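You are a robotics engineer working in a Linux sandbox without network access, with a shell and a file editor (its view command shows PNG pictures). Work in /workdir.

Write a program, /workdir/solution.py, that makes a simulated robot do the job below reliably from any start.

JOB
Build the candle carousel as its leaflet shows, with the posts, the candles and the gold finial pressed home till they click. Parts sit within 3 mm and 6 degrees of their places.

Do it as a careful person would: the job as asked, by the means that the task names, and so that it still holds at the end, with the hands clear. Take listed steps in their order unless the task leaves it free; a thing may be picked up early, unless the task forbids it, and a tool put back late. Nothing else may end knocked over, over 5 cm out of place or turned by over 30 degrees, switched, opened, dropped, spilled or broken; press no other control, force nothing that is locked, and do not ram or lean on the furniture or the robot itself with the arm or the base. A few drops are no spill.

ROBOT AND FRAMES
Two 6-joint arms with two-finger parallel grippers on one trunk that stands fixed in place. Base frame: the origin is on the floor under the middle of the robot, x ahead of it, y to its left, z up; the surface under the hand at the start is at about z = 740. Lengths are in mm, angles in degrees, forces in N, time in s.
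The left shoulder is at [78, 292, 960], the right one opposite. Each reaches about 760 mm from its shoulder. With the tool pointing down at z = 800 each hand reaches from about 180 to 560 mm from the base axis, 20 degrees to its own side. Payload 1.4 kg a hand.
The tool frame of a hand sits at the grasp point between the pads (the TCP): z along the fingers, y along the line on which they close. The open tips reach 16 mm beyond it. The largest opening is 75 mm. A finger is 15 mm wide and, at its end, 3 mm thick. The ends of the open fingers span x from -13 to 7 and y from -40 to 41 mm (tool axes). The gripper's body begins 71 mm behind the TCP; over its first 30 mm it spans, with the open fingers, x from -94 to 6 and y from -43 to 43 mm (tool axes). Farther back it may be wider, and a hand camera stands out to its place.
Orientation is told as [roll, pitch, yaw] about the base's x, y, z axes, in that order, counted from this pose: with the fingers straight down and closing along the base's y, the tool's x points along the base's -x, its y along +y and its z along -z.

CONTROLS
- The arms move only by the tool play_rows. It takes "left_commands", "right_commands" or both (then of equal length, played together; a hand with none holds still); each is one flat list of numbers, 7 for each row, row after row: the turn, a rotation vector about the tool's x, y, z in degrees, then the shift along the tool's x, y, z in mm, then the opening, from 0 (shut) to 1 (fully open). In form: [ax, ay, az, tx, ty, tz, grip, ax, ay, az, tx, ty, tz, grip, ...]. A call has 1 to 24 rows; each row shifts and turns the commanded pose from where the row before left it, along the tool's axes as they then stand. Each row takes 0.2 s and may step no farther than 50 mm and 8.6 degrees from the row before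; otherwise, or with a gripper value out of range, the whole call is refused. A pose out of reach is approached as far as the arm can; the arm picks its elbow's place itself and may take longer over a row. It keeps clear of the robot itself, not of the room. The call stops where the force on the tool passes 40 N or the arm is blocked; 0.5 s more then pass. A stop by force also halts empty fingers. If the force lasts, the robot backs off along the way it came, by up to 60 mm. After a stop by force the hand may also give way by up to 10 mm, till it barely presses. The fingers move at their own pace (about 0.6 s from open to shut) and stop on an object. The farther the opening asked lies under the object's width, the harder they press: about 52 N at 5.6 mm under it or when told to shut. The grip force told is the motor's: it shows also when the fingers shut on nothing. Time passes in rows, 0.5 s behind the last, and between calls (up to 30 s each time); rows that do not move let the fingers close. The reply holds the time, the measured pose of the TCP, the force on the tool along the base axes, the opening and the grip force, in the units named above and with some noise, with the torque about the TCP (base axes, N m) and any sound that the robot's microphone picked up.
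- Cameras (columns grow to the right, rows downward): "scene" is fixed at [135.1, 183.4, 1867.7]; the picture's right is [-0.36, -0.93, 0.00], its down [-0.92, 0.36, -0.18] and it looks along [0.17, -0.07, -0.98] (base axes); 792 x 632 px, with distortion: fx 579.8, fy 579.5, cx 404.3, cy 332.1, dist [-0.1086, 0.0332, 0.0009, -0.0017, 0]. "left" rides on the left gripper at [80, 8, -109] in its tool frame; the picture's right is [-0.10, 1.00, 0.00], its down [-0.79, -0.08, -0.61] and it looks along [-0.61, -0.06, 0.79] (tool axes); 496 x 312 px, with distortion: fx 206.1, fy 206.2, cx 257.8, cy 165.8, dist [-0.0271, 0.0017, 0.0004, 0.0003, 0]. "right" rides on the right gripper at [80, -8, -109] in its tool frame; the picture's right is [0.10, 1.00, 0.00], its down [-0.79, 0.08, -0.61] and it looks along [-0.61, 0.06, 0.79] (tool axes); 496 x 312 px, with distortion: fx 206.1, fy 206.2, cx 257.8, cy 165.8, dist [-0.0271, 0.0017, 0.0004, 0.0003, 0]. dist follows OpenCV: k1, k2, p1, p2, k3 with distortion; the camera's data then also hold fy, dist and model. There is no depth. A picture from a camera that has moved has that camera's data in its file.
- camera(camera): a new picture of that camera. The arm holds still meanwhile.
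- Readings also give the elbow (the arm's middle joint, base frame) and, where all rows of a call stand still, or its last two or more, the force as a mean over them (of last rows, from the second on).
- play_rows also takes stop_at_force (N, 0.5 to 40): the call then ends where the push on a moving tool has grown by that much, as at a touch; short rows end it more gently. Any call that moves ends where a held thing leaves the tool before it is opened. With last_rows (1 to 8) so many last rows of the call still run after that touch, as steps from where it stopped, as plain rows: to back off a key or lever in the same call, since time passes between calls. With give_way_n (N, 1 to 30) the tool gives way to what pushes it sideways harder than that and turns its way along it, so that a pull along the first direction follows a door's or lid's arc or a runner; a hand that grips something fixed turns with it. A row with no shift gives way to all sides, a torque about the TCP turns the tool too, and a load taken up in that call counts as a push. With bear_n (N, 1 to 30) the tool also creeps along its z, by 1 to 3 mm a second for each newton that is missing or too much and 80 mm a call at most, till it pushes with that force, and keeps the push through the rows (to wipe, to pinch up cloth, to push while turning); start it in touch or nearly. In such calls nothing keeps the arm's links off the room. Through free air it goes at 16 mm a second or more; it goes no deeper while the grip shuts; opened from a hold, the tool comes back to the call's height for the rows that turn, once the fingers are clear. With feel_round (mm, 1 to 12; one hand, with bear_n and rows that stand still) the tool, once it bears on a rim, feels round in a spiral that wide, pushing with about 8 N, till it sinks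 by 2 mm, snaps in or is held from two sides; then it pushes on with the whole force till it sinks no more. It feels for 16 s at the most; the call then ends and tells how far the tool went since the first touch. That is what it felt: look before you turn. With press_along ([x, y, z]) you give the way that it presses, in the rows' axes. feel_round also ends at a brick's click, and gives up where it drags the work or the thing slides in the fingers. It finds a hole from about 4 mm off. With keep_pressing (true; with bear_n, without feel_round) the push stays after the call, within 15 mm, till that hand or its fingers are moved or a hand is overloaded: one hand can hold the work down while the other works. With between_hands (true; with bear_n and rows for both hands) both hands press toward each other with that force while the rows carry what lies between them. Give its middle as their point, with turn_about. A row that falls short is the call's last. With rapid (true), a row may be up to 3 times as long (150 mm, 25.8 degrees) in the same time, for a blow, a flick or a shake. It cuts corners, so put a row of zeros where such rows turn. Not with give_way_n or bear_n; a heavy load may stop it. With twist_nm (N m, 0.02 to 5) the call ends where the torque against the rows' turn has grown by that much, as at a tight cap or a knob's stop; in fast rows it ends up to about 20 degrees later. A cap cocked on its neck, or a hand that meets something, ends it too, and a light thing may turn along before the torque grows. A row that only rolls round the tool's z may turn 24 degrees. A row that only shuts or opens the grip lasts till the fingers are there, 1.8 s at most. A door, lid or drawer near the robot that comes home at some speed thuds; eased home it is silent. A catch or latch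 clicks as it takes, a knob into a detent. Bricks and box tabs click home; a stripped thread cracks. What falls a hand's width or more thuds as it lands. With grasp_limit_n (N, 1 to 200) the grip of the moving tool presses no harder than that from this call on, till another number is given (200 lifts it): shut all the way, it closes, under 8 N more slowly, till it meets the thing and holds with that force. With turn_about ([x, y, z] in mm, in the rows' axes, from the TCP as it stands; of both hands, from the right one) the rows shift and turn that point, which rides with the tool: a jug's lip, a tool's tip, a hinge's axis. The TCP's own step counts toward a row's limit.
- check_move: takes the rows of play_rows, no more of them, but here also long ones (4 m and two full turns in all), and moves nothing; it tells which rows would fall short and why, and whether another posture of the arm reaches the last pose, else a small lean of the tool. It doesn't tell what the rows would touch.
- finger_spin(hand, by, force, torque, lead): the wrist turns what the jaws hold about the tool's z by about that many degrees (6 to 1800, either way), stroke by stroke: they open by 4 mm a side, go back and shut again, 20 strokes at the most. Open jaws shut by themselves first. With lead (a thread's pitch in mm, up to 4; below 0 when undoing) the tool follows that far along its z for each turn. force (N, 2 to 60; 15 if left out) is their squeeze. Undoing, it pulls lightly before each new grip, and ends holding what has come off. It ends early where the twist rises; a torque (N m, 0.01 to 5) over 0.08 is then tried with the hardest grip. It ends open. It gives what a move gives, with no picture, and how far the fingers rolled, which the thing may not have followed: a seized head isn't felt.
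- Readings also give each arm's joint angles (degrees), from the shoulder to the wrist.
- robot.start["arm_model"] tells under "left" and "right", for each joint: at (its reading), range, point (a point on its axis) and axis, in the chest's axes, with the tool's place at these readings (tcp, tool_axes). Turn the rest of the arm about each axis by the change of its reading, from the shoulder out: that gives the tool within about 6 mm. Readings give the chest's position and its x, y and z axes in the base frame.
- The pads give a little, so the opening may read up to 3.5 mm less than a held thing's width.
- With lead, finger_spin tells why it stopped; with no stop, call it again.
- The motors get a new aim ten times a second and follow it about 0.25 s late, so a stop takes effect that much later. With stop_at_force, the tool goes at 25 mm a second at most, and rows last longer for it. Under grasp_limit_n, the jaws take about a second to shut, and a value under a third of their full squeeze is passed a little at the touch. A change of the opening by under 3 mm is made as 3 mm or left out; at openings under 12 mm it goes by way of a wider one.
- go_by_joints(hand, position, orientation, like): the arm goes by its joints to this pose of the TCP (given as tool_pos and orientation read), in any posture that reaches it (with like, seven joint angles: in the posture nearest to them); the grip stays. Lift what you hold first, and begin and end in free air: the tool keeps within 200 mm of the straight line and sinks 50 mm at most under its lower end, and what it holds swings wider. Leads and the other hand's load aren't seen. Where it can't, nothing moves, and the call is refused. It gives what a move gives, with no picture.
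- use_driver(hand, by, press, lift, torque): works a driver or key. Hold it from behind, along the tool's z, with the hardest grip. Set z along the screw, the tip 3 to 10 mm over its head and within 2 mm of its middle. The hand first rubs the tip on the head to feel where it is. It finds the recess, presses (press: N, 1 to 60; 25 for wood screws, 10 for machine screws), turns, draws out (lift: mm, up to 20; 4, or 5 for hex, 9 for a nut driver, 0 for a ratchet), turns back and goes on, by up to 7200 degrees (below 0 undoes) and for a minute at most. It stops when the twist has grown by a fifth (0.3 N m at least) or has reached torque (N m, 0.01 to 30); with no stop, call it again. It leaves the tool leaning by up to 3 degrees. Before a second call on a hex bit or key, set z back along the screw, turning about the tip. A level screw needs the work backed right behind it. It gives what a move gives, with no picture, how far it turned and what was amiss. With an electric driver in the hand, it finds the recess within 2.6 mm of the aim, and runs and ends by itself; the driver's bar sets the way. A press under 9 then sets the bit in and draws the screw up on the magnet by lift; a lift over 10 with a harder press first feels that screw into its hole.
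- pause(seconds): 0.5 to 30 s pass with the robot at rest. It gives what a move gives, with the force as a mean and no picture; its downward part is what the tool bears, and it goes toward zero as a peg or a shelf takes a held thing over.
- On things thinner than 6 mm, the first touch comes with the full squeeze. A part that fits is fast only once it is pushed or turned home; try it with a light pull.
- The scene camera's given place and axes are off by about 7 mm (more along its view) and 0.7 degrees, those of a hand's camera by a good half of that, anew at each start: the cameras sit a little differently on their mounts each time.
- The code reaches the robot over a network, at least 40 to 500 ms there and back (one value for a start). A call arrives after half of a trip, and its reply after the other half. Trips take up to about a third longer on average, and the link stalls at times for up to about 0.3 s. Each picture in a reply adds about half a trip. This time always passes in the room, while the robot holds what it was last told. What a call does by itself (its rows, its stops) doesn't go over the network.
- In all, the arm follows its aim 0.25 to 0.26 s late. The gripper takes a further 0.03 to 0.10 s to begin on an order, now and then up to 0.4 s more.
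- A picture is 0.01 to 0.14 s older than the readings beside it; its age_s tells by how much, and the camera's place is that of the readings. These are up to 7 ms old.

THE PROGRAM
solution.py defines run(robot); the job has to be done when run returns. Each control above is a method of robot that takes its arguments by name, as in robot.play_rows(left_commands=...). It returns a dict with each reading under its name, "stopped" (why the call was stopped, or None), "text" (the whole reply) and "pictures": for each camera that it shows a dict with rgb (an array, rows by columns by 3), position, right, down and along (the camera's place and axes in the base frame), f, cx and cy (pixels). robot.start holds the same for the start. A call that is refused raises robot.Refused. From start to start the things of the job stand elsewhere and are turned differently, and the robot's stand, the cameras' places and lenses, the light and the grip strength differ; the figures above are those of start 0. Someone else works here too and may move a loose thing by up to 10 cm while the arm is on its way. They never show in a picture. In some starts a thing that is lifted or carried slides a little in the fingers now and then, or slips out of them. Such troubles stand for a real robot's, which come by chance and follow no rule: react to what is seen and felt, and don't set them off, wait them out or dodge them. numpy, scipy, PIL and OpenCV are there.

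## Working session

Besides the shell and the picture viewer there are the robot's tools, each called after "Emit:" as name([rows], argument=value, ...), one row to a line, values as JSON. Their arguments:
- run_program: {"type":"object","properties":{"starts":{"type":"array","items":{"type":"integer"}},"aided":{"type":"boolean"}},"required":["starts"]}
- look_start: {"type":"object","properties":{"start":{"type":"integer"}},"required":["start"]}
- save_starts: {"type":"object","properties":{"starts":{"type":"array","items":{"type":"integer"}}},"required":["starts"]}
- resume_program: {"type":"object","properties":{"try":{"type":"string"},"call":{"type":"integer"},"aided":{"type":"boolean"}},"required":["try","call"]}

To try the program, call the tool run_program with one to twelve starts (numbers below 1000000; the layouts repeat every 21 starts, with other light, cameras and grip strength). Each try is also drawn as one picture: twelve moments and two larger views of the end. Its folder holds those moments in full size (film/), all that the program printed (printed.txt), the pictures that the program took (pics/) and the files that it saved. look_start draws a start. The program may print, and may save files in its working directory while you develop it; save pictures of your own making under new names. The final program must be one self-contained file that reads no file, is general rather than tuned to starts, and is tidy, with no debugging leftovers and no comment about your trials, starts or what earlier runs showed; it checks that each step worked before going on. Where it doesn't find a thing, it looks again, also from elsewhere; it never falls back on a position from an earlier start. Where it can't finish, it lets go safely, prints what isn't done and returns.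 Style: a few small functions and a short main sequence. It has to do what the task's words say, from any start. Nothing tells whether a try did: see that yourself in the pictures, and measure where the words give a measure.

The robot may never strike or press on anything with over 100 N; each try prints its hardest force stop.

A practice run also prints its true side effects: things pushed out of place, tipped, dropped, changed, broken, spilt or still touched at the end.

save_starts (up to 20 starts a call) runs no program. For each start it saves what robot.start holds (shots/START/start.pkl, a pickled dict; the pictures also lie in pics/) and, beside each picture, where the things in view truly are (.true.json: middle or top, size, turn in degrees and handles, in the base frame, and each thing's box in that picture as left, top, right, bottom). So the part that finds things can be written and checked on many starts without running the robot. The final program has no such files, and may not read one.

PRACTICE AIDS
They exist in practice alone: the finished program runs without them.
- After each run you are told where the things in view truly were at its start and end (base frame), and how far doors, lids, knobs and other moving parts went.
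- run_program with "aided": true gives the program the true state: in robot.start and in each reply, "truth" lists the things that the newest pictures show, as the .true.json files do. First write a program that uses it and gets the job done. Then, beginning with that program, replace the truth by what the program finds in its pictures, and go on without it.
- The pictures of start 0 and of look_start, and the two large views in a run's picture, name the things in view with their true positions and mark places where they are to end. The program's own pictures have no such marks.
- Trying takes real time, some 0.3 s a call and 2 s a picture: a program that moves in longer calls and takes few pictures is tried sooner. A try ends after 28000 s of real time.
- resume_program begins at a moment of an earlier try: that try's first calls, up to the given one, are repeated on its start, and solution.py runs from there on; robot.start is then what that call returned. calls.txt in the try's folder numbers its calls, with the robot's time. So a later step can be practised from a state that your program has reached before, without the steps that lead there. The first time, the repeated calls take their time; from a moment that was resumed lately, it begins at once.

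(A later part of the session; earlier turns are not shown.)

View /workdir/v/a.png

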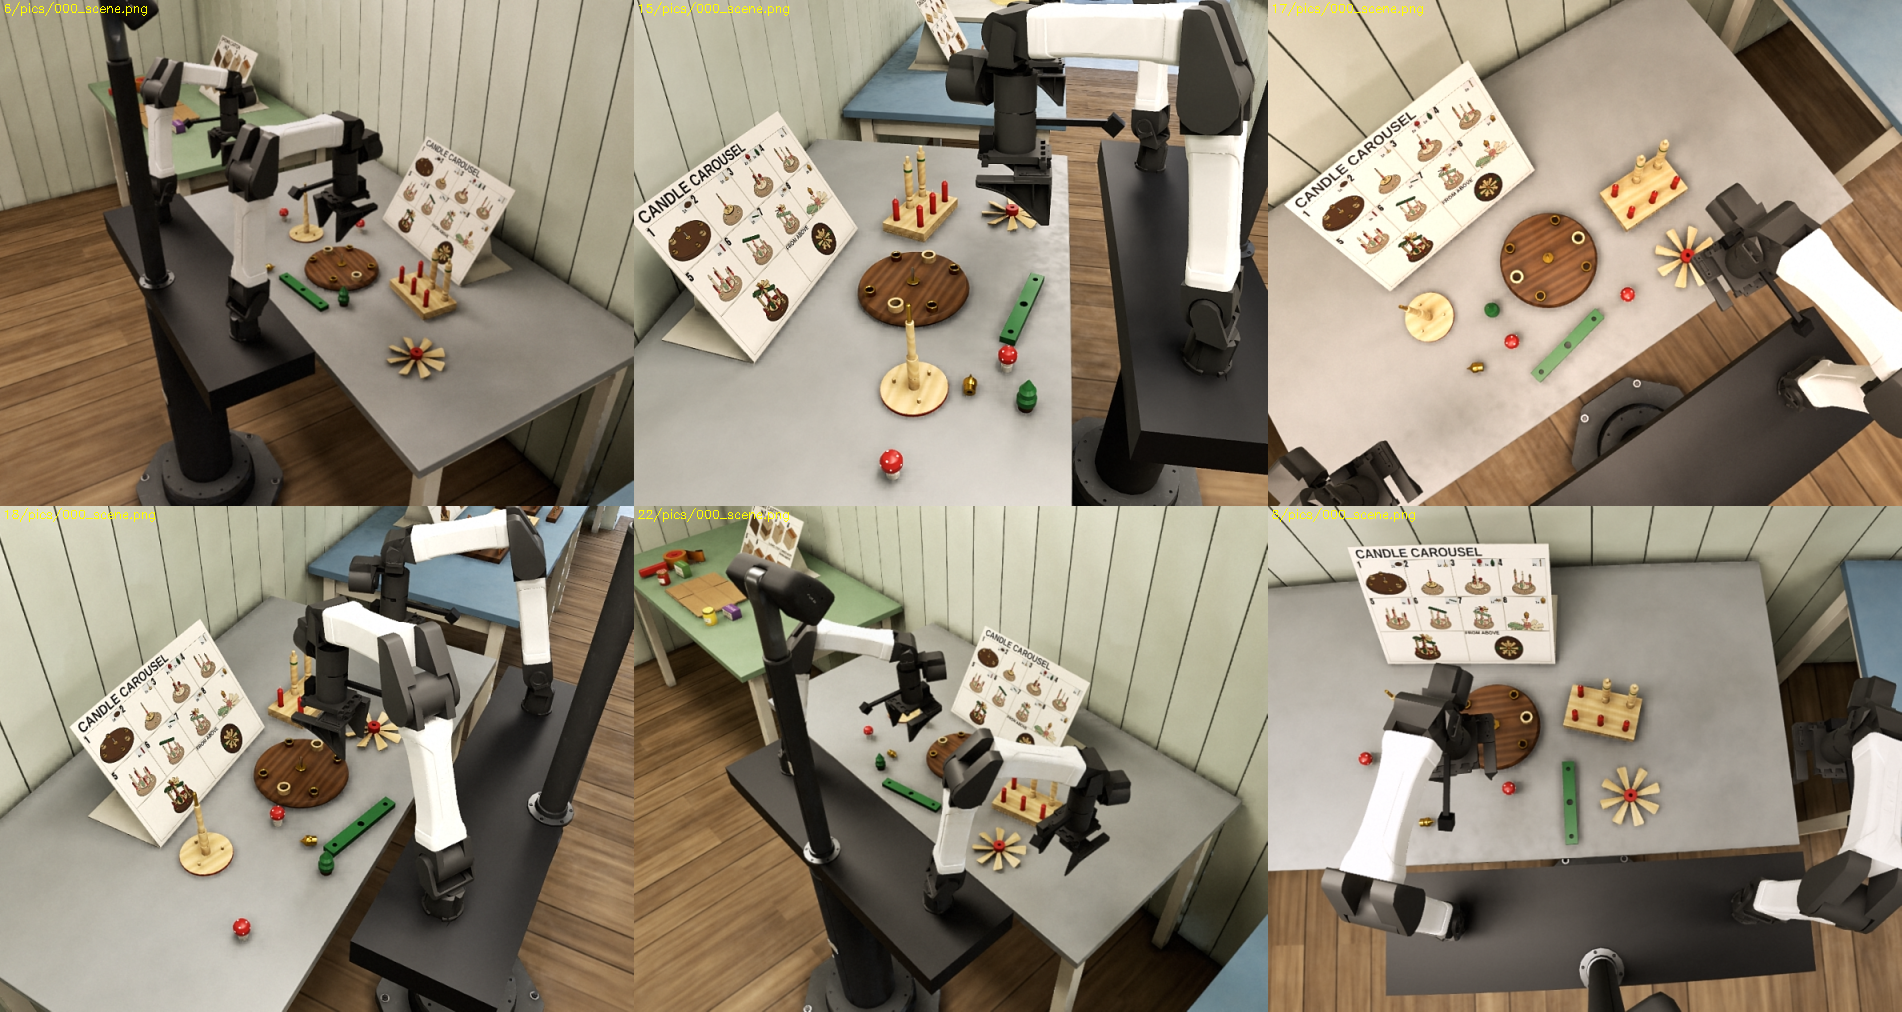

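Emit:
look_start(start=3)

```text
t: 0.0
left_tool_pos: [314.5, 105.4, 961.5]
left_orientation: [-0.1, 0.5, -0.4]
left_contact_force: [-0.6, 0.7, -0.1]
left_moment: [-0.01, 0.01, 0.01]
left_opening: 75.2
left_grip_force: 0.1
left_joint angles: [32.9, 19.0, 0.0, 86.7, 74.8, 89.6, 32.6]
left_elbow: [149.1, 242.0, 1209.9]
right_tool_pos: [340.8, -199.1, 960.9]
right_orientation: [0.6, -0.1, 0.1]
right_contact_force: [-0.4, -0.7, 0.0]
right_moment: [0.0, 0.02, -0.02]
right_opening: 75.2
right_grip_force: 0.0
right_joint angles: [17.0, 14.8, 0.0, 92.1, 72.8, 89.5, 17.0]
right_elbow: [143.1, -274.1, 1215.2]
chest position: [0.1, -0.0, 959.9]
chest axes: [[1.0, -0.0004, 0.0], [0.0004, 1.0, 0.0], [0.0, 0.0, 1.0]]
pictures: runs/003_start3/pics/000_scene.png, runs/003_start3/pics/000_right.png, runs/003_start3/pics/000_left.png
```

```bash
cd /workdir; python3 - <<'E'
import cv2
i=cv2.imread('/workdir/shots/3/pics/000_scene.png')
a=cv2.resize(i[120:580,180:520],None,fx=3,fy=3,interpolation=cv2.INTER_CUBIC)
i=cv2.imread('/workdir/shots/15/pics/000_scene.png')
b=cv2.resize(i[160:620,250:550],None,fx=3,fy=3,interpolation=cv2.INTER_CUBIC)
import numpy as np
cv2.imwrite('/workdir/v/b.png',np.hstack([a,b]))
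E
```

```text
(no output)
```

View /workdir/v/b.png

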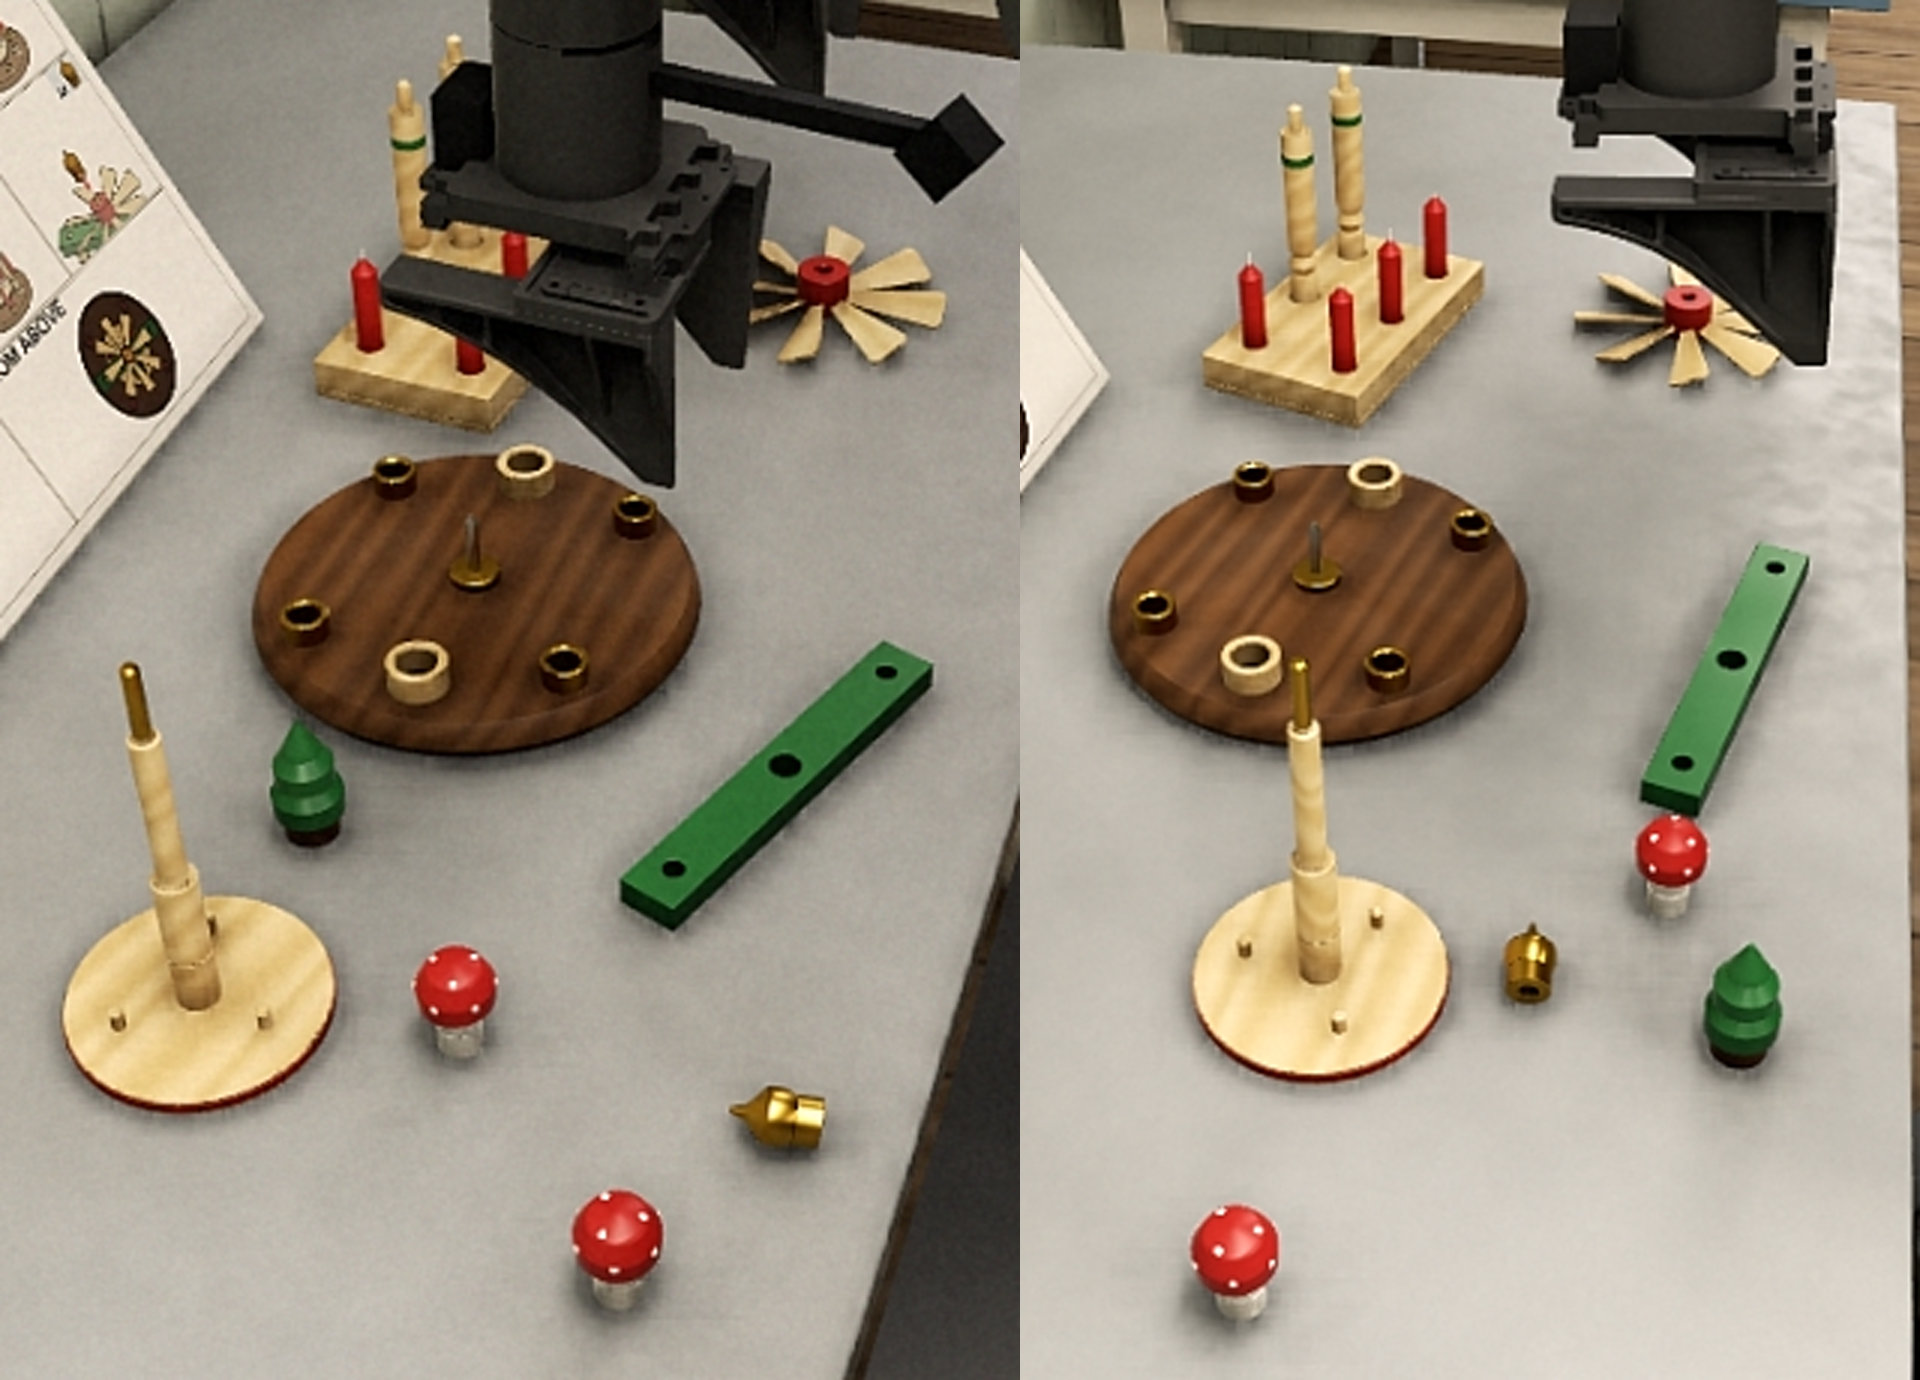

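```bash
cd /workdir; mkdir -p x; cat > x/lib0.py <<'E'
import numpy as np, time, pickle
from scipy.spatial.transform import Rotation as Rot
R0=np.diag([-1.,1,-1])
def pose(p,R):
    T=np.eye(4);T[:3,:3]=R;T[:3,3]=p;return T
def rpy(r,p,y): return Rot.from_euler('xyz',[r,p,y],degrees=True).as_matrix()@R0
def read(r,h): return pose(r[h+'_tool_pos'],rpy(*r[h+'_orientation']))
def rows_to(A,B,g,step=30,turn=6,n=None):
    rv=Rot.from_matrix(A[:3,:3].T@B[:3,:3]).as_rotvec()
    d=B[:3,3]-A[:3,3]
    if n is None: n=int(max(1,np.ceil(np.linalg.norm(d)/step),np.ceil(np.degrees(np.linalg.norm(rv))/turn)))
    rows=[];R=A[:3,:3]
    for k in range(n):
        rows.append(list(np.degrees(rv/n))+list(R.T@d/n)+[g]); R=R@Rot.from_rotvec(rv/n).as_matrix()
    return rows
def err(A,B):
    return np.round(B[:3,3]-A[:3,3],1), np.round(Rot.from_matrix(B[:3,:3]@A[:3,:3].T).as_rotvec(degrees=True),1)
class Arm:
    def __init__(s,robot,h):
        s.robot=robot;s.h=h;s.cmd=read(robot.start,h);s.g=1;s.r=robot.start
    def play(s,rows,**k):
        for i in range(0,len(rows),24):
            s.r=s.robot.play_rows(**{s.h+'_commands':[float(x) for r in rows[i:i+24] for x in r]},**k)
        return s.r
    def go(s,T,tag='',**k):
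        t=time.time()
        s.play(rows_to(s.cmd,T,s.g),**k);s.cmd=T.copy()
        print(tag,s.h,'t',s.r['t'],'err',*err(T,read(s.r,s.h)),'F',s.r[s.h+'_contact_force'],s.r['stopped'],list(s.r.get('pictures',{})),round(time.time()-t,1))
E
cat x/lib0.py > solution.py; cat >> solution.py <<'E'
def run(robot):
    print([m for m in dir(robot) if not m.startswith('_')])
    L=Arm(robot,'left');R=Arm(robot,'right')
    print(robot.start['truth'][:2] if isinstance(robot.start['truth'],list) else robot.start['truth'])
    L.go(L.cmd,'zero'); print(L.r['text']); print([k for k in L.r])
    L.go(L.cmd,'zero')
    T=pose([380,250,960],rpy(0,-20,-25))
    print(robot.check_move(left_commands=[float(x) for r in rows_to(L.cmd,T,1) for x in r])['text'])
    L.go(T,'big')
    L.go(T,'zero')
    L.go(T,'zero')
    for ax in range(3):
        for d in (1,1,1,1,1,1,-1,-1,-1,-1,-1,-1):
            T=T.copy();T[ax,3]+=d
            L.go(T,f'ax{ax} {d}')
    t=time.time();r=robot.camera(camera='left');print(time.time()-t,r['text'],[k for k in r])
    t=time.time();r=robot.camera(camera='scene');print(time.time()-t)
    r=robot.pause(seconds=1);print(r['text'])
E
```

```text
(no output)
```

Emit:
run_program(starts=[1], aided=true)

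```text
start 1: the program ran to its end; ended at 42 s after 45 calls; force stops 0; side effects: none; picture: runs/004_start1/film.png
truly, at the start (base frame, mm): carousel base middle [507.0, 104.0, 768.0], turned -86.0 degrees; carousel turntable middle [522.0, 398.0, 829.0], turned -73.0 degrees; wooden fir tree middle [304.0, 239.0, 771.0], turned 144.0 degrees; wooden toadstool middle [363.0, 376.0, 763.0], turned -91.0 degrees; wooden toadstool middle [530.0, 300.0, 763.0], turned 96.0 degrees; green bridge middle [295.0, 86.0, 747.0], turned 103.0 degrees; carousel fan wheel middle [337.0, -223.0, 752.0], turned -93.0 degrees; turned post middle [531.0, -162.0, 818.0], turned -75.0 degrees; turned post middle [547.0, -220.0, 818.0], turned -75.0 degrees; red carousel candle middle [458.0, -120.0, 778.0], turned -75.0 degrees; red carousel candle middle [473.0, -178.0, 778.0], turned -75.0 degrees; red carousel candle middle [489.0, -236.0, 778.0], turned -75.0 degrees; red carousel candle middle [516.0, -104.0, 778.0], turned -75.0 degrees; gold finial middle [363.0, 254.0, 751.0], turned 90.0 degrees; drilled storage block middle [502.0, -170.0, 751.0], turned -75.0 degrees
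truly, at the end (base frame, mm): carousel base middle [507.0, 104.0, 768.0], turned -86.0 degrees; carousel turntable middle [522.0, 398.0, 829.0], turned -73.0 degrees; wooden toadstool middle [363.0, 376.0, 763.0], turned -91.0 degrees; wooden toadstool middle [530.0, 300.0, 763.0], turned 96.0 degrees; green bridge middle [295.0, 86.0, 747.0], turned 103.0 degrees; carousel fan wheel middle [337.0, -223.0, 752.0], turned -93.0 degrees; turned post middle [531.0, -162.0, 818.0], turned -75.0 degrees; turned post middle [547.0, -220.0, 818.0], turned -75.0 degrees; red carousel candle middle [458.0, -120.0, 778.0], turned -75.0 degrees; red carousel candle middle [473.0, -178.0, 778.0], turned -75.0 degrees; red carousel candle middle [489.0, -236.0, 778.0], turned -75.0 degrees; red carousel candle middle [516.0, -104.0, 778.0], turned -75.0 degrees; gold finial middle [363.0, 254.0, 751.0], turned 90.0 degrees; carousel leaflet middle [734.0, 87.0, 873.0], turned -91.0 degrees; drilled storage block middle [502.0, -170.0, 751.0], turned -75.0 degrees
 left t 22.8 err [ 1.  -1.9 -0.8] [-0.   0.4  0. ] F [5.2, -0.9, 1.9] None [] 1.5
ax1 -1 left t 23.7 err [ 1.  -0.9 -0.9] [-0.   0.4  0. ] F [2.3, 0.0, -0.1] None [] 0.8
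ax1 -1 left t 24.6 err [ 0.6 -0.1 -0.8] [-0.   0.4  0. ] F [2.3, -0.3, 1.0] None [] 0.8
ax1 -1 left t 25.6 err [ 0.4  0.4 -0.9] [-0.   0.4 -0.1] F [2.7, -0.1, 1.6] None [] 1.0
ax1 -1 left t 26.5 err [ 0.2  1.  -1.5] [-0.   0.4 -0.2] F [3.0, 0.6, 1.7] None [] 1.0
ax1 -1 left t 27.4 err [ 0.   1.5 -1.5] [-0.   0.4 -0.2] F [1.7, 0.3, 1.7] None [] 1.0
ax1 -1 left t 28.3 err [-0.3  1.2 -1.4] [-0.1  0.5 -0.3] F [1.3, 0.2, -0.4] None [] 1.4
ax2 1 left t 29.2 err [-0.3  1.1 -2.4] [-0.1  0.5 -0.3] F [1.8, 0.1, 0.6] None [] 1.0
ax2 1 left t 30.2 err [-0.4  1.1 -3.2] [-0.1  0.5 -0.3] F [0.3, -0.2, -1.6] None [] 1.0
ax2 1 left t 31.1 err [-0.3  1.1 -4.3] [-0.1  0.5 -0.3] F [0.1, 0.3, -1.1] None [] 1.0
ax2 1 left t 32.0 err [-1.3  1.  -5. ] [-0.   0.8 -0.2] F [-1.0, 1.0, -2.6] None [] 0.8
ax2 1 left t 32.9 err [-1.3  1.  -5.9] [-0.   0.8 -0.2] F [-0.7, 0.8, -2.1] None [] 0.9
ax2 1 left t 33.8 err [-1.3  0.8 -6. ] [-0.   0.8 -0.2] F [-0.5, 1.3, -3.0] None [] 1.3
ax2 -1 left t 34.7 err [-1.2  0.8 -5. ] [-0.   0.8 -0.2] F [0.6, 1.1, -1.2] None [] 0.7
ax2 -1 left t 35.6 err [-1.2  0.8 -3.9] [-0.1  0.7 -0.2] F [0.0, 0.7, -1.2] None [] 0.9
ax2 -1 left t 36.5 err [-1.1  0.8 -2.9] [-0.1  0.7 -0.2] F [0.7, 0.5, 0.1] None [] 0.8
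ax2 -1 left t 37.4 err [-0.9  1.  -1.9] [-0.   0.7 -0.2] F [2.3, 0.6, 0.5] None [] 0.8
ax2 -1 left t 38.4 err [-0.9  1.  -0.8] [-0.   0.7 -0.2] F [0.7, 0.4, 0.7] None [] 1.0
ax2 -1 left t 39.3 err [0.3 0.7 0.2] [-0.   0.4 -0.3] F [2.1, 0.9, 1.4] None [] 1.6
1.0904788970947266 taken ['stopped', 'text', 'taken', 'truth', 'pictures']
1.5005128383636475
t: 41.6
left_tool_pos: [380.3, 250.9, 960.2]
left_orientation: [-0.2, -19.7, -25.1]
left_contact_force: [2.2, 0.4, 0.9]
left_mean force: [1.68, 0.06, 0.97]
left_moment: [-0.02, 0.04, -0.02]
left_opening: 75.0
left_grip_force: 0.0
left_joint angles: [7.8, 3.3, 0.0, 105.5, 52.4, 84.0, -16.3]
left_elbow: [94.9, 295.0, 1224.2]
right_tool_pos: [271.1, -453.3, 959.4]
right_orientation: [-0.3, 0.4, -0.2]
right_contact_force: [0.0, -0.4, -0.3]
right_mean force: [0.2, 0.13, 0.1]
right_moment: [-0.01, 0.0, -0.01]
right_opening: 75.0
right_grip_force: 0.1
right_joint angles: [-30.8, 5.9, 0.0, 103.1, 71.1, 90.5, -30.6]
right_elbow: [101.0, -324.0, 1222.9]
chest position: [-0.0, -0.2, 960.1]
chest axes: [[1.0, 0.0, 0.0], [0.0, 1.0, 0.0], [0.0, 0.0, 1.0]]
```

```bash
cd /workdir; ls runs/004_start1 runs/004_start1/*/; cut -c1-260 runs/004_start1/printed.txt | grep -v '^right\|^chest' | head -48; head -5 runs/004_start1/calls.txt | cut -c1-200
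```

```text
runs/004_start1:
calls.txt
film
film.png
pics
printed.txt
solution.py

runs/004_start1/film/:
00_0s.png
01_5s.png
02_11s.png
03_11s.png
04_16s.png
05_22s.png
06_27s.png
07_33s.png
08_38s.png
09_38s.png
10_40s.png
11_42s.png

runs/004_start1/pics/:
000_left.json
000_left.png
000_right.json
000_right.png
000_scene.json
000_scene.png
050_left.json
050_left.png
051_scene.json
051_scene.png
['Refused', 'start']
[{'name': 'carousel base', 'centre': [507.0, 104.0, 768.0], 'size': [210.0, 210.0, 57.0], 'yaw': -86.0, 'tilt': 0, 'foot_top_z': [740.0, 797.0]}, {'name': 'carousel turntable', 'centre': [522.0, 398.0, 829.0], 'size': [106.0, 106.0, 179.0], 'yaw': -73.0, 'tilt
zero left t 0.8 err [-0.2  0.1  0. ] [0. 0. 0.] F [0.3, -0.3, -0.1] None [] 0.9
t: 0.8
left_tool_pos: [255.1, 473.6, 999.2]
left_orientation: [0.8, 0.0, 0.3]
left_contact_force: [0.3, -0.3, -0.1]
left_mean force: [-0.07, -0.19, -0.02]
left_moment: [0.01, 0.0, -0.01]
left_opening: 75.0
left_grip_force: 0.0
left_joint angles: [-35.7, 4.7, 0.0, 95.3, 79.5, 90.6, -35.3]
left_elbow: [94.2, 324.1, 1223.2]
left joints allow a turn about the tool's z of: [80.0, -160.0]
['stopped', 'text', 't', 'left_tool_pos', 'left_orientation', 'left_contact_force', 'left_mean force', 'left_moment', 'left_opening', 'left_grip_force', 'left_joint angles', 'left_elbow', 'right_tool_pos', 'right_orientation', 'right_contact_force', 'right_mea
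zero left t 1.8 err [-0.2  0.1  0. ] [0. 0. 0.] F [0.7, 0.3, 0.3] None [] 0.9
every row is in reach
big left t 4.5 err [-3.   3.6  4.1] [-0.   0.2 -0.3] F [-3.9, 1.1, -1.8] None [] 2.4
zero left t 5.5 err [-3.1  3.6  4.1] [-0.   0.2 -0.3] F [-1.4, 0.6, 0.0] None [] 0.8
zero left t 6.4 err [-3.1  3.5  4.1] [-0.   0.2 -0.3] F [-0.6, 1.6, 0.2] None [] 1.6
ax0 1 left t 7.3 err [-2.8  3.   3.2] [-0.   0.2 -0.2] F [-1.7, 1.0, -0.9] None [] 0.7
ax0 1 left t 8.2 err [-3.7  3.2  2.8] [ 0.   0.3 -0.2] F [-2.5, 0.2, -1.8] None [] 1.0
ax0 1 left t 9.2 err [-4.4  2.6  1.5] [-0.   0.4 -0.3] F [-5.7, 1.9, -2.4] None [] 0.9
ax0 1 left t 10.1 err [-4.6  2.6  0.1] [ 0.1  0.6 -0.2] F [-3.6, 1.8, -1.2] None [] 0.9
ax0 1 left t 11.0 err [-4.2  2.5  0.1] [-0.   0.7 -0.2] F [-4.5, 0.9, -0.4] None [] 0.8
ax0 1 left t 11.9 err [-4.9  2.2 -0.2] [-0.   0.7 -0.2] F [-2.4, 1.0, -1.1] None [] 1.4
ax0 -1 left t 12.8 err [-3.7  2.2 -0.1] [-0.   0.7 -0.2] F [-0.6, 0.9, 0.1] None [] 1.0
ax0 -1 left t 13.7 err [-2.7  2.2 -0.1] [-0.   0.6 -0.2] F [-0.6, 0.4, 0.2] None [] 0.9
ax0 -1 left t 14.7 err [-0.9  2.   0. ] [-0.   0.4 -0.3] F [1.4, 1.1, 1.1] None [] 0.9
ax0 -1 left t 15.6 err [ 0.1  2.  -0.1] [-0.   0.4 -0.3] F [1.8, -0.3, 0.8] None [] 0.9
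ax0 -1 left t 16.5 err [ 0.8  1.3 -0.6] [-0.   0.4 -0.3] F [2.5, 0.2, 1.3] None [] 0.9
ax0 -1 left t 17.4 err [ 1.4  1.2 -0.8] [-0.   0.4 -0.3] F [2.8, 1.0, 0.7] None [] 1.4
ax1 1 left t 18.3 err [ 1.   0.7 -0.5] [-0.   0.4 -0.2] F [1.8, -0.4, 0.9] None [] 0.9
ax1 1 left t 19.2 err [ 0.9 -0.3 -0.5] [-0.   0.4 -0.2] F [2.2, -0.1, 0.8] None [] 0.8
ax1 1 left t 20.1 err [ 1.  -0.2 -0.6] [-0.1  0.5 -0.1] F [2.4, -1.3, 0.7] None [] 0.8
ax1 1 left t 21.0 err [ 0.8 -0.9 -0.6] [-0.1  0.5 -0. ] F [2.6, -0.9, 1.5] None [] 0.7
ax1 1 left t 21.9 err [ 1.  -1.3 -0.9] [-0.   0.4  0. ] F [3.1, -0.8, 1.2] None [] 0.7
ax1 1 left t 22.8 err [ 1.  -1.9 -0.8] [-0.   0.4  0. ] F [5.2, -0.9, 1.9] None [] 1.5
ax1 -1 left t 23.7 err [ 1.  -0.9 -0.9] [-0.   0.4  0. ] F [2.3, 0.0, -0.1] None [] 0.8
ax1 -1 left t 24.6 err [ 0.6 -0.1 -0.8] [-0.   0.4  0. ] F [2.3, -0.3, 1.0] None [] 0.8
ax1 -1 left t 25.6 err [ 0.4  0.4 -0.9] [-0.   0.4 -0.1] F [2.7, -0.1, 1.6] None [] 1.0
ax1 -1 left t 26.5 err [ 0.2  1.  -1.5] [-0.   0.4 -0.2] F [3.0, 0.6, 1.7] None [] 1.0
ax1 -1 left t 27.4 err [ 0.   1.5 -1.5] [-0.   0.4 -0.2] F [1.7, 0.3, 1.7] None [] 1.0
ax1 -1 left t 28.3 err [-0.3  1.2 -1.4] [-0.1  0.5 -0.3] F [1.3, 0.2, -0.4] None [] 1.4
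ax2 1 left t 29.2 err [-0.3  1.1 -2.4] [-0.1  0.5 -0.3] F [1.8, 0.1, 0.6] None [] 1.0
ax2 1 left t 30.2 err [-0.4  1.1 -3.2] [-0.1  0.5 -0.3] F [0.3, -0.2, -1.6] None [] 1.0
ax2 1 left t 31.1 err [-0.3  1.1 -4.3] [-0.1  0.5 -0.3] F [0.1, 0.3, -1.1] None [] 1.0
ax2 1 left t 32.0 err [-1.3  1.  -5. ] [-0.   0.8 -0.2] F [-1.0, 1.0, -2.6] None [] 0.8
1 0.8 s play_rows
2 1.8 s play_rows
3 2.0 s check_move
4 4.5 s play_rows
5 5.5 s play_rows
```

View /workdir/runs/004_start1/film.png

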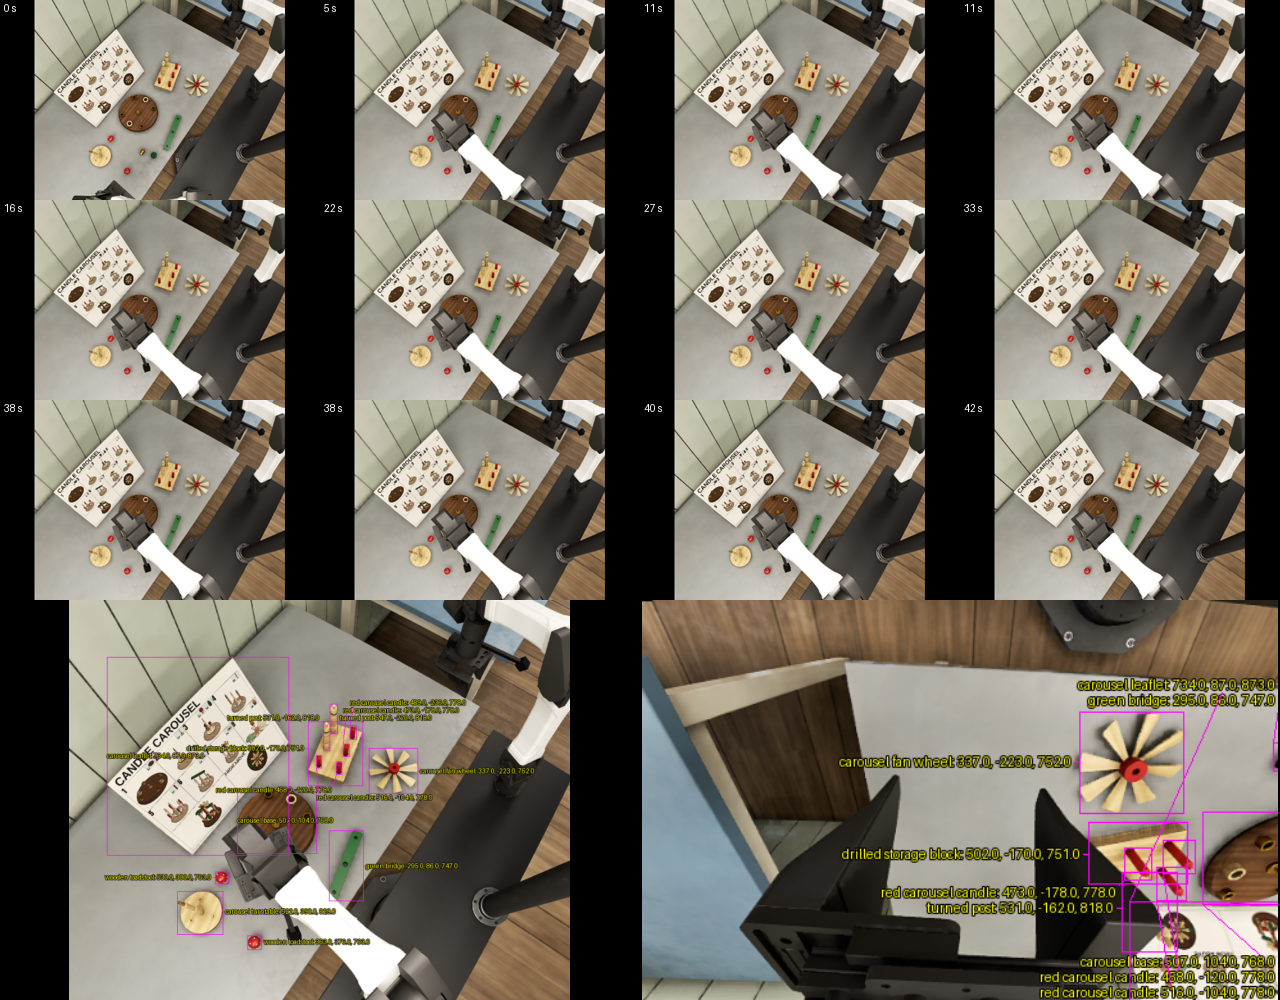

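```bash
cd /workdir; python3 - <<'E'
import pickle,numpy as np
from scipy.spatial.transform import Rotation as Rot
np.set_printoptions(precision=3,suppress=True,linewidth=150)
for s in (0,1,3,9,21):
  d=pickle.load(open(f'shots/{s}/start.pkl','rb'))
  for h in ('left','right'):
    m=d['arm_model'][h]
    P=np.array(m['point']);A=np.array(m['axis']);at=np.array(m['at']);tcp=np.array(m['tcp']);Rt=np.array(m['tool_axes']).T
    ref=np.array([0,0,0,90,90,90,0.])
    for j in (0,1,3,4,5,6):
        a=A[j]/np.linalg.norm(A[j]);R=Rot.from_rotvec(a*np.radians(ref[j]-at[j])).as_matrix()
        P[j+1:]=(P[j+1:]-P[j])@R.T+P[j];A[j+1:]=A[j+1:]@R.T;tcp=R@(tcp-P[j])+P[j];Rt=R@Rt
    if s<2 : print(s,h,P[[0,1,3,4,5,6]].ravel(),'\n',A[[0,1,3,4,5,6]].ravel())
    print(tcp,Rt.T.ravel())
    c=d['pictures'][h]; 
    R0=np.diag([-1.,1,-1]); R=np.array(m['tool_axes']).T
    print('  cam',R.T@(c['position']-np.array(d[h+'_tool_pos'])),(R.T@np.array([c['right'],c['down'],c['along']]).T).T.ravel())
E
```

```text
0 left [ 60.    300.    -40.9    80.038 300.004   0.     80.013 299.979 264.006 324.941 299.936 324.063 364.474 299.998 250.041 325.03  300.028 214.759] 
 [ 0.  0. -1. -0.  1.  0. -0.  1. -0. -0.  1. -0.  1.  0.  0. -0. -0.  1.]
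[281.013 300.005  83.727] [-1. -0. -0. -0.  1.  0.  0.  0. -1.]
  cam [  80.068    7.856 -110.043] [-0.098  0.995  0.001 -0.787 -0.077 -0.612 -0.609 -0.061  0.791]
0 right [  60.    -300.     -40.9     80.026 -299.994    0.      80.022 -300.009  263.991  325.014 -299.933  324.04   364.465 -299.985  249.972  324.981
 -299.985  214.735] 
 [ 0.  0.  1. -0.  1.  0. -0.  1. -0. -0.  1. -0. -1. -0. -0.  0. -0. -1.]
[ 280.94  -300.053   83.701] [-1. -0.  0. -0.  1. -0.  0. -0. -1.]
  cam [  80.817   -8.128 -109.663] [ 0.097  0.995  0.001 -0.787  0.077 -0.612 -0.609  0.059  0.791]
1 left [ 60.    300.    -40.9    80.006 299.912   0.     79.999 300.04  263.998 325.033 299.964 324.004 364.488 300.009 249.985 325.029 299.94  214.699] 
 [ 0.  0. -1.  0.  1.  0.  0.  1. -0.  0.  1.  0.  1. -0. -0. -0. -0.  1.]
[281.003 299.954  83.699] [-1. -0. -0. -0.  1.  0.  0.  0. -1.]
  cam [  80.432    7.504 -110.231] [-0.099  0.995 -0.001 -0.787 -0.078 -0.612 -0.609 -0.06   0.791]
1 right [  60.    -300.     -40.9     79.997 -299.972    0.      80.03  -299.953  264.007  324.981 -299.964  323.952  364.453 -300.007  249.976  325.032
 -299.97   214.651] 
 [ 0.  0.  1.  0.  1.  0.  0.  1. -0.  0.  1.  0. -1.  0. -0.  0. -0. -1.]
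[ 281.03  -299.99    83.645] [-1. -0. -0. -0.  1. -0.  0. -0. -1.]
  cam [  80.234   -7.294 -109.724] [ 0.096  0.995 -0.001 -0.787  0.075 -0.612 -0.609  0.06   0.791]
[280.998 300.013  83.636] [-1. -0.  0. -0.  1. -0. -0. -0. -1.]
  cam [  80.279    8.222 -109.876] [-0.097  0.995  0.001 -0.787 -0.076 -0.612 -0.609 -0.06   0.791]
[ 281.05  -299.981   83.658] [-1.  0.  0.  0.  1.  0. -0.  0. -1.]
  cam [  79.727   -8.003 -109.827] [ 0.098  0.995  0.001 -0.787  0.078 -0.612 -0.609  0.059  0.791]
[281.002 300.008  83.694] [-1.  0. -0.  0.  1.  0.  0.  0. -1.]
  cam [  79.827    7.666 -109.946] [-0.098  0.995  0.    -0.787 -0.078 -0.612 -0.608 -0.06   0.791]
[ 280.994 -299.977   83.709] [-1.  0.  0.  0.  1.  0. -0.  0. -1.]
  cam [  80.966   -7.828 -109.618] [ 0.097  0.995 -0.    -0.787  0.077 -0.612 -0.609  0.059  0.791]
[280.935 299.964  83.678] [-1. -0.  0. -0.  1. -0. -0. -0. -1.]
  cam [  80.475    7.912 -110.037] [-0.099  0.995 -0.    -0.788 -0.079 -0.61  -0.608 -0.06   0.792]
[ 281.012 -300.014   83.756] [-1. -0. -0. -0.  1. -0. -0. -0. -1.]
  cam [  79.646   -7.923 -109.458] [ 0.096  0.995 -0.001 -0.788  0.075 -0.61  -0.607  0.059  0.792]
```

```bash
cd /workdir; cat >> x/lib0.py <<'E'
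def rx(a): c,s=np.cos(a),np.sin(a); return np.array([[1,0,0],[0,c,-s],[0,s,c]])
def ry(a): c,s=np.cos(a),np.sin(a); return np.array([[c,0,s],[0,1,0],[-s,0,c]])
def rz(a): c,s=np.cos(a),np.sin(a); return np.array([[c,-s,0],[s,c,0],[0,0,1]])
SH={'left':np.array([60,300,960.]),'right':np.array([60,-300,960.])}
WT=np.array([44,0,166.3])
LO=np.radians([-148,-88,-88,-178,-88,-118]);HI=np.radians([148,118,85,-2,88,118])
def fk(h,q):
    A=rz(q[0]);a=q[1]+q[2]+q[3]
    W=SH[h]+A@(np.array([20,0,0])+ry(q[1])@[0,0,264]+ry(q[1]+q[2])@[245,0,60]+ry(a)@[0,0,-74])
    R=A@ry(a)@rx(q[4])@rz(q[5])@R0
    return pose(W+R@WT,R)
def ik(h,T):
    R=T[:3,:3];W=T[:3,3]-R@WT-SH[h];q1=np.arctan2(W[1],W[0]);A=rz(-q1)
    M=A@R@R0
    a=np.arctan2(M[0,2],M[2,2]);q5=-np.arcsin(M[1,2]);q6=np.arctan2(M[1,0],M[1,1])
    P=A@W+ry(a)@[0,0,74]-[20,0,0];d=np.hypot(P[0],P[2]);L=np.hypot(245,60)
    if d>264+L-0.5 or d<60: return None
    q2=np.arctan2(P[0],P[2])-np.arccos((264**2+d*d-L*L)/(2*264*d))
    e=P-ry(q2)@[0,0,264];q3=np.arctan2(60,245)-np.arctan2(e[2],e[0])-q2
    q=np.array([q1,q2,q3,a-q2-q3,q5,q6])
    return q if (q>=LO).all() and (q<=HI).all() else None
def qread(r,h):
    j=np.radians(r[h+'_joint angles']);s=1 if h=='left' else -1
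    return np.array([-s*j[0],j[1],j[3]-np.pi/2,j[4]-np.pi/2,s*(j[5]-np.pi/2),s*j[6]])
def ori(yaw,tilt,roll=0): return rz(np.radians(yaw))@ry(-np.radians(tilt))@rx(np.radians(roll))@R0
CAMP={'left':np.array([80,8,-110.]),'right':np.array([80,-8,-110.])}
CAMA={'left':np.array([-.609,-.06,.791]),'right':np.array([-.609,.06,.791])}
def lookat(h,P,dist,yaw,tilt,roll=0,up=0):
    R=ori(yaw,tilt,roll);a=Rot.from_rotvec([0,np.radians(up),0]).apply(CAMA[h])
    return pose(np.array(P)-R@(CAMP[h]+dist*a),R)
E
cat x/lib0.py > solution.py; cat >> solution.py <<'E'
def run(robot):
    L=Arm(robot,'left');R=Arm(robot,'right');log=[]
    def snap(A,tag):
        r=robot.camera(camera=A.h)
        log.append(dict(tag=tag,h=A.h,read={k:v for k,v in A.r.items() if k not in('truth','pictures','text')},pic=r['pictures'][A.h],cmd=A.cmd.copy()))
        pickle.dump(log,open('log.pkl','wb'))
    def via(A,T,tag,zs=1000):
        if ik(A.h,T) is None: print('unreachable',tag);return
        A.go(T,tag);snap(A,tag)
    # leaflet
    for y in (200,87):
        via(L,lookat('left',[700,y,900],250,-15,35,up=12),f'leaf{y}')
    L.go(pose([400,200,960],ori(-20,20)))
    B=[507,104,760]
    for yaw,tilt,roll,d in [(-25,0,0,300),(-25,-15,0,300),(-25,20,0,300),(-25,35,0,280),(0,20,0,300),(25,20,0,300),(-25,0,15,300),(-25,0,-15,300),(-25,0,0,230),(-25,20,0,220),(-25,35,0,210),(-45,20,0,230),(10,10,0,230)]:
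        via(L,lookat('left',B,d,yaw,tilt,roll,up=12),f'base {yaw} {tilt} {roll} {d}')
    L.go(pose([380,250,980],ori(-10,10)))
    via(L,lookat('left',[522,398,830],270,12,30,up=12),'tt')
    via(L,lookat('left',[522,398,770],220,12,25,up=20),'tt2')
    L.go(pose([380,300,950],ori(0,10)))
    via(L,lookat('left',[363,254,750],150,-10,10,up=5),'fin')
    via(L,lookat('left',[363,376,760],170,10,35,up=5),'toad')
    via(L,lookat('left',[304,239,770],180,-10,25,up=12),'tree')
    L.go(pose([300,400,1000],ori(10,10)))
    R.go(pose([350,-250,1000],ori(10,10)))
    via(R,lookat('right',[337,-223,755],170,15,10,up=10),'fan')
    via(R,lookat('right',[337,-223,755],200,15,30,up=15),'fan2')
    via(R,lookat('right',[502,-170,820],240,15,35,up=12),'blk')
    R.go(pose([380,-50,950],ori(30,10)))
    for yaw,tilt,roll,d in [(40,0,0,300),(40,20,0,300),(40,35,0,280),(15,20,0,300),(70,20,0,300),(40,10,15,300),(40,10,-15,300),(40,20,0,220),(40,35,0,210),(60,30,0,230)]:
        via(R,lookat('right',B,d,yaw,tilt,roll,up=12),f'base {yaw} {tilt} {roll} {d}')
E
python3 - <<'E'
import sys;sys.path.insert(0,'/workdir')
from solution import *
d=pickle.load(open('/workdir/shots/1/start.pkl','rb'))
for h in SH:
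    print(np.degrees(ik(h,read(d,h))).round(1),np.degrees(qread(d,h)).round(1),err(fk(h,qread(d,h)),read(d,h)))
B=[507,104,760]
for h,T in [('left',lookat('left',[700,87,900],250,-15,35,up=12)),('left',lookat('left',B,210,-25,35,up=12)),('left',lookat('left',B,300,-25,-15,up=12)),('left',lookat('left',[522,398,830],270,12,30,up=12)),('left',lookat('left',[522,398,770],220,12,25,up=20)),('left',lookat('left',[363,376,760],170,10,35,up=5)),('left',lookat('left',[304,239,770],180,-10,25,up=12)),('right',lookat('right',[502,-170,820],240,15,35,up=12)),('right',lookat('right',[337,-223,755],200,15,30,up=15))]:
    q=ik(h,T);print(T[:3,3].round(),None if q is None else np.degrees(q).round())
E
```

```text
[ 35.6   4.8   5.2 -10.5   0.7 -35.3] [ 35.7   4.7   5.3 -10.5   0.6 -35.3] (array([ 0.4,  0. , -0.1]), array([ 0. ,  0.1, -0.1]))
[-30.8   5.9  13.1 -18.8  -0.5  30.6] [-30.7   5.9  13.1 -18.9  -0.5  30.6] (array([-0.4, -0. , -0.1]), array([ 0.1,  0.1, -0.1]))
[616. 117. 978.] None
[460. 131. 819.] [-23.  26.  26. -87.  -1.  -2.]
[506. 116. 927.] None
[424. 386. 927.] [ 13.   6.  23. -59.  -1.  -1.]
[492. 397. 866.] [ 13.  28.   6. -60.  -0.  -1.]
[335. 373. 780.] [  16.    8.   66. -109.   -4.   -5.]
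[285. 245. 818.] [-14.  -9.  64. -80.   2.   4.]
[ 426. -197.  893.] [ 16.   7.  32. -74.  -0.  -1.]
[ 305. -236.  821.] [ 15.  -8.  64. -86.   0.   0.]
```

```bash
cd /workdir; sed -i "s/lookat('left',\[700,y,900\],250,-15,35,up=12)/lookat('left',[700,y,870],290,-10,50,up=18)/; s/for y in (200,87):/for y in (200,87,-10):/" solution.py; python3 - <<'E'
import sys;sys.path.insert(0,'/workdir')
from solution import *
for y in (200,87,-10):
    T=lookat('left',[700,y,870],290,-10,50,up=18);q=ik('left',T);print(T[:3,3].round(),None if q is None else np.degrees(q).round())
E
```

```text
[568. 233. 962.] [ -7.  20.   7. -77.  -2.  -2.]
[568. 120. 962.] [-22.  26.  -2. -74.   9.   8.]
[568.  23. 962.] [-32.  37. -19. -66.  17.  15.]
```

Emit:
run_program(starts=[1])

```text
start 1: the program ran to its end; ended at 73 s after 62 calls; force stops 0; side effects: none; picture: runs/005_start1/film.png
truly, at the start (base frame, mm): carousel base middle [507.0, 104.0, 768.0], turned -86.0 degrees; carousel turntable middle [522.0, 398.0, 829.0], turned -73.0 degrees; wooden fir tree middle [304.0, 239.0, 771.0], turned 144.0 degrees; wooden toadstool middle [363.0, 376.0, 763.0], turned -91.0 degrees; wooden toadstool middle [530.0, 300.0, 763.0], turned 96.0 degrees; green bridge middle [295.0, 86.0, 747.0], turned 103.0 degrees; carousel fan wheel middle [337.0, -223.0, 752.0], turned -93.0 degrees; turned post middle [531.0, -162.0, 818.0], turned -75.0 degrees; turned post middle [547.0, -220.0, 818.0], turned -75.0 degrees; red carousel candle middle [458.0, -120.0, 778.0], turned -75.0 degrees; red carousel candle middle [473.0, -178.0, 778.0], turned -75.0 degrees; red carousel candle middle [489.0, -236.0, 778.0], turned -75.0 degrees; red carousel candle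 middle [516.0, -104.0, 778.0], turned -75.0 degrees; gold finial middle [363.0, 254.0, 751.0], turned 90.0 degrees; drilled storage block middle [502.0, -170.0, 751.0], turned -75.0 degrees
truly, at the end (base frame, mm): carousel base middle [507.0, 104.0, 768.0], turned -86.0 degrees; carousel turntable middle [522.0, 398.0, 829.0], turned -73.0 degrees; wooden fir tree middle [304.0, 239.0, 771.0], turned 144.0 degrees; wooden toadstool middle [357.0, 403.0, 754.0], turned -127.0 degrees; wooden toadstool middle [530.0, 300.0, 763.0], turned 96.0 degrees; green bridge middle [295.0, 86.0, 747.0], turned 103.0 degrees; carousel fan wheel middle [337.0, -223.0, 752.0], turned -93.0 degrees; turned post middle [531.0, -162.0, 818.0], turned -75.0 degrees; turned post middle [547.0, -220.0, 818.0], turned -75.0 degrees; red carousel candle middle [458.0, -120.0, 778.0], turned -75.0 degrees; red carousel candle middle [516.0, -104.0, 778.0], turned -75.0 degrees; gold finial middle [365.0, 260.0, 751.0], turned 32.0 degrees; drilled storage block middle [502.0, -170.0, 751.0], turned -75.0 degrees; carousel leaflet middle [734.0, 87.0, 873.0], turned -91.0 degrees
 1.5] [-0.3 -0.  -0.1] F [-3.8, 3.6, -0.8] None [] 1.9
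unreachable base -25 0 15 300
unreachable base -25 0 -15 300
base -25 0 0 230 left t 22.1 err [-5.3  1.6 -5.2] [1.1 1.7 0.5] F [-4.9, 2.0, -0.3] None [] 2.3
base -25 20 0 220 left t 23.9 err [ 2.7 -1.6  0.1] [-0.  -0.8  0.4] F [0.7, -0.7, -0.6] None [] 1.7
base -25 35 0 210 left t 25.5 err [ 1.7 -1.1 -2.2] [0.3 0.4 0.4] F [4.7, -2.4, -1.5] None [] 1.7
base -45 20 0 230 left t 27.5 err [-1.8 -0.4  2.4] [ 0.1 -0.5  0.4] F [-6.1, 0.2, -0.2] None [] 2.2
base 10 10 0 230 left t 30.5 err [0.8 1.8 3.1] [-0.3 -0.4  0.1] F [-1.9, 1.0, -0.6] None [] 2.6
 left t 33.1 err [ 3.8 -1.1  1.3] [ 0.5 -0.8  0.3] F [3.3, -1.4, 1.8] None [] 2.4
tt left t 35.0 err [-0.1 -0.5  2.5] [0.2 0.2 0.1] F [1.1, -0.9, 1.3] None [] 2.0
tt2 left t 36.9 err [-4.8  1.6  0.8] [ 0.2  0.  -0.1] F [-4.4, -0.7, -0.6] None [] 1.8
 left t 39.1 err [-0.6  1.6 -6.5] [-0.2  0.9  0.2] F [-2.8, -0.4, -3.4] None [] 2.0
fin left t 41.2 err [3.2 0.  7. ] [-0.1 -0.7  0.6] F [-1.7, 1.8, 1.3] None [] 2.8
toad left t 43.4 err [ 1.5 -1.1 -1. ] [0.1 0.4 0.4] F [4.0, 0.0, -1.7] None [] 2.6
tree left t 45.0 err [ 33.9  76.6 -20.2] [ 0.  -6.7 11.7] F [3.0, 1.3, -1.6] None [] 1.2
 left t 47.6 err [-22.   69.8 -24. ] [ 0.2 -6.1 11.8] F [-1.1, -1.5, -1.1] None [] 2.1
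 right t 50.0 err [-1.8 -1.4  0.2] [0.2 0.  0.2] F [-3.8, -0.3, -2.0] None [] 2.1
fan right t 52.1 err [ 3.3 -0.8  4.4] [ 0.4 -0.7 -0.2] F [2.4, 0.0, 1.7] None [] 1.9
fan2 right t 53.9 err [-0.5 -0.4 -1.5] [-0.2  0.7 -0.2] F [1.7, 1.1, -0.6] None [] 1.7
blk right t 56.0 err [-1.1 -1.1  1.7] [-0.1 -0.1  0.4] F [-4.6, -1.8, -0.8] None [] 1.7
 right t 58.2 err [-0.9 -2.3  1.8] [ 0.  -0.8 -0.1] F [-4.0, -3.6, -2.8] None [] 1.9
unreachable base 40 0 0 300
base 40 20 0 300 right t 59.7 err [-2.2 -5.   4. ] [-0.3  0.  -0.8] F [-8.3, -5.8, -1.2] None [] 2.1
base 40 35 0 280 right t 61.4 err [-0.2 -1.7 -5. ] [-0.5  0.5 -0.4] F [1.2, 0.2, -1.1] None [] 1.5
base 15 20 0 300 right t 63.4 err [ 0.5 -0.8  3.4] [ 0.7 -0.3  0.5] F [-5.6, -7.5, -1.8] None [] 2.1
base 70 20 0 300 right t 66.5 err [-0.5  0.8  5.1] [ 0.2 -0.9 -0.3] F [-10.6, -5.9, -1.7] None [] 2.8
unreachable base 40 10 15 300
unreachable base 40 10 -15 300
base 40 20 0 220 right t 68.5 err [ 1.1 -3.1  1. ] [ 0.5 -0.3  0.2] F [-9.1, -6.2, -1.9] None [] 1.7
base 40 35 0 210 right t 70.2 err [-0.6 -2.5 -5.7] [-0.8  0.7 -0. ] F [6.5, 5.2, -0.7] None [] 1.4
base 60 30 0 230 right t 72.2 err [-0.5  1.   5.1] [ 0.4 -0.7 -0.2] F [-8.4, -4.4, -0.2] None [] 1.7
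```

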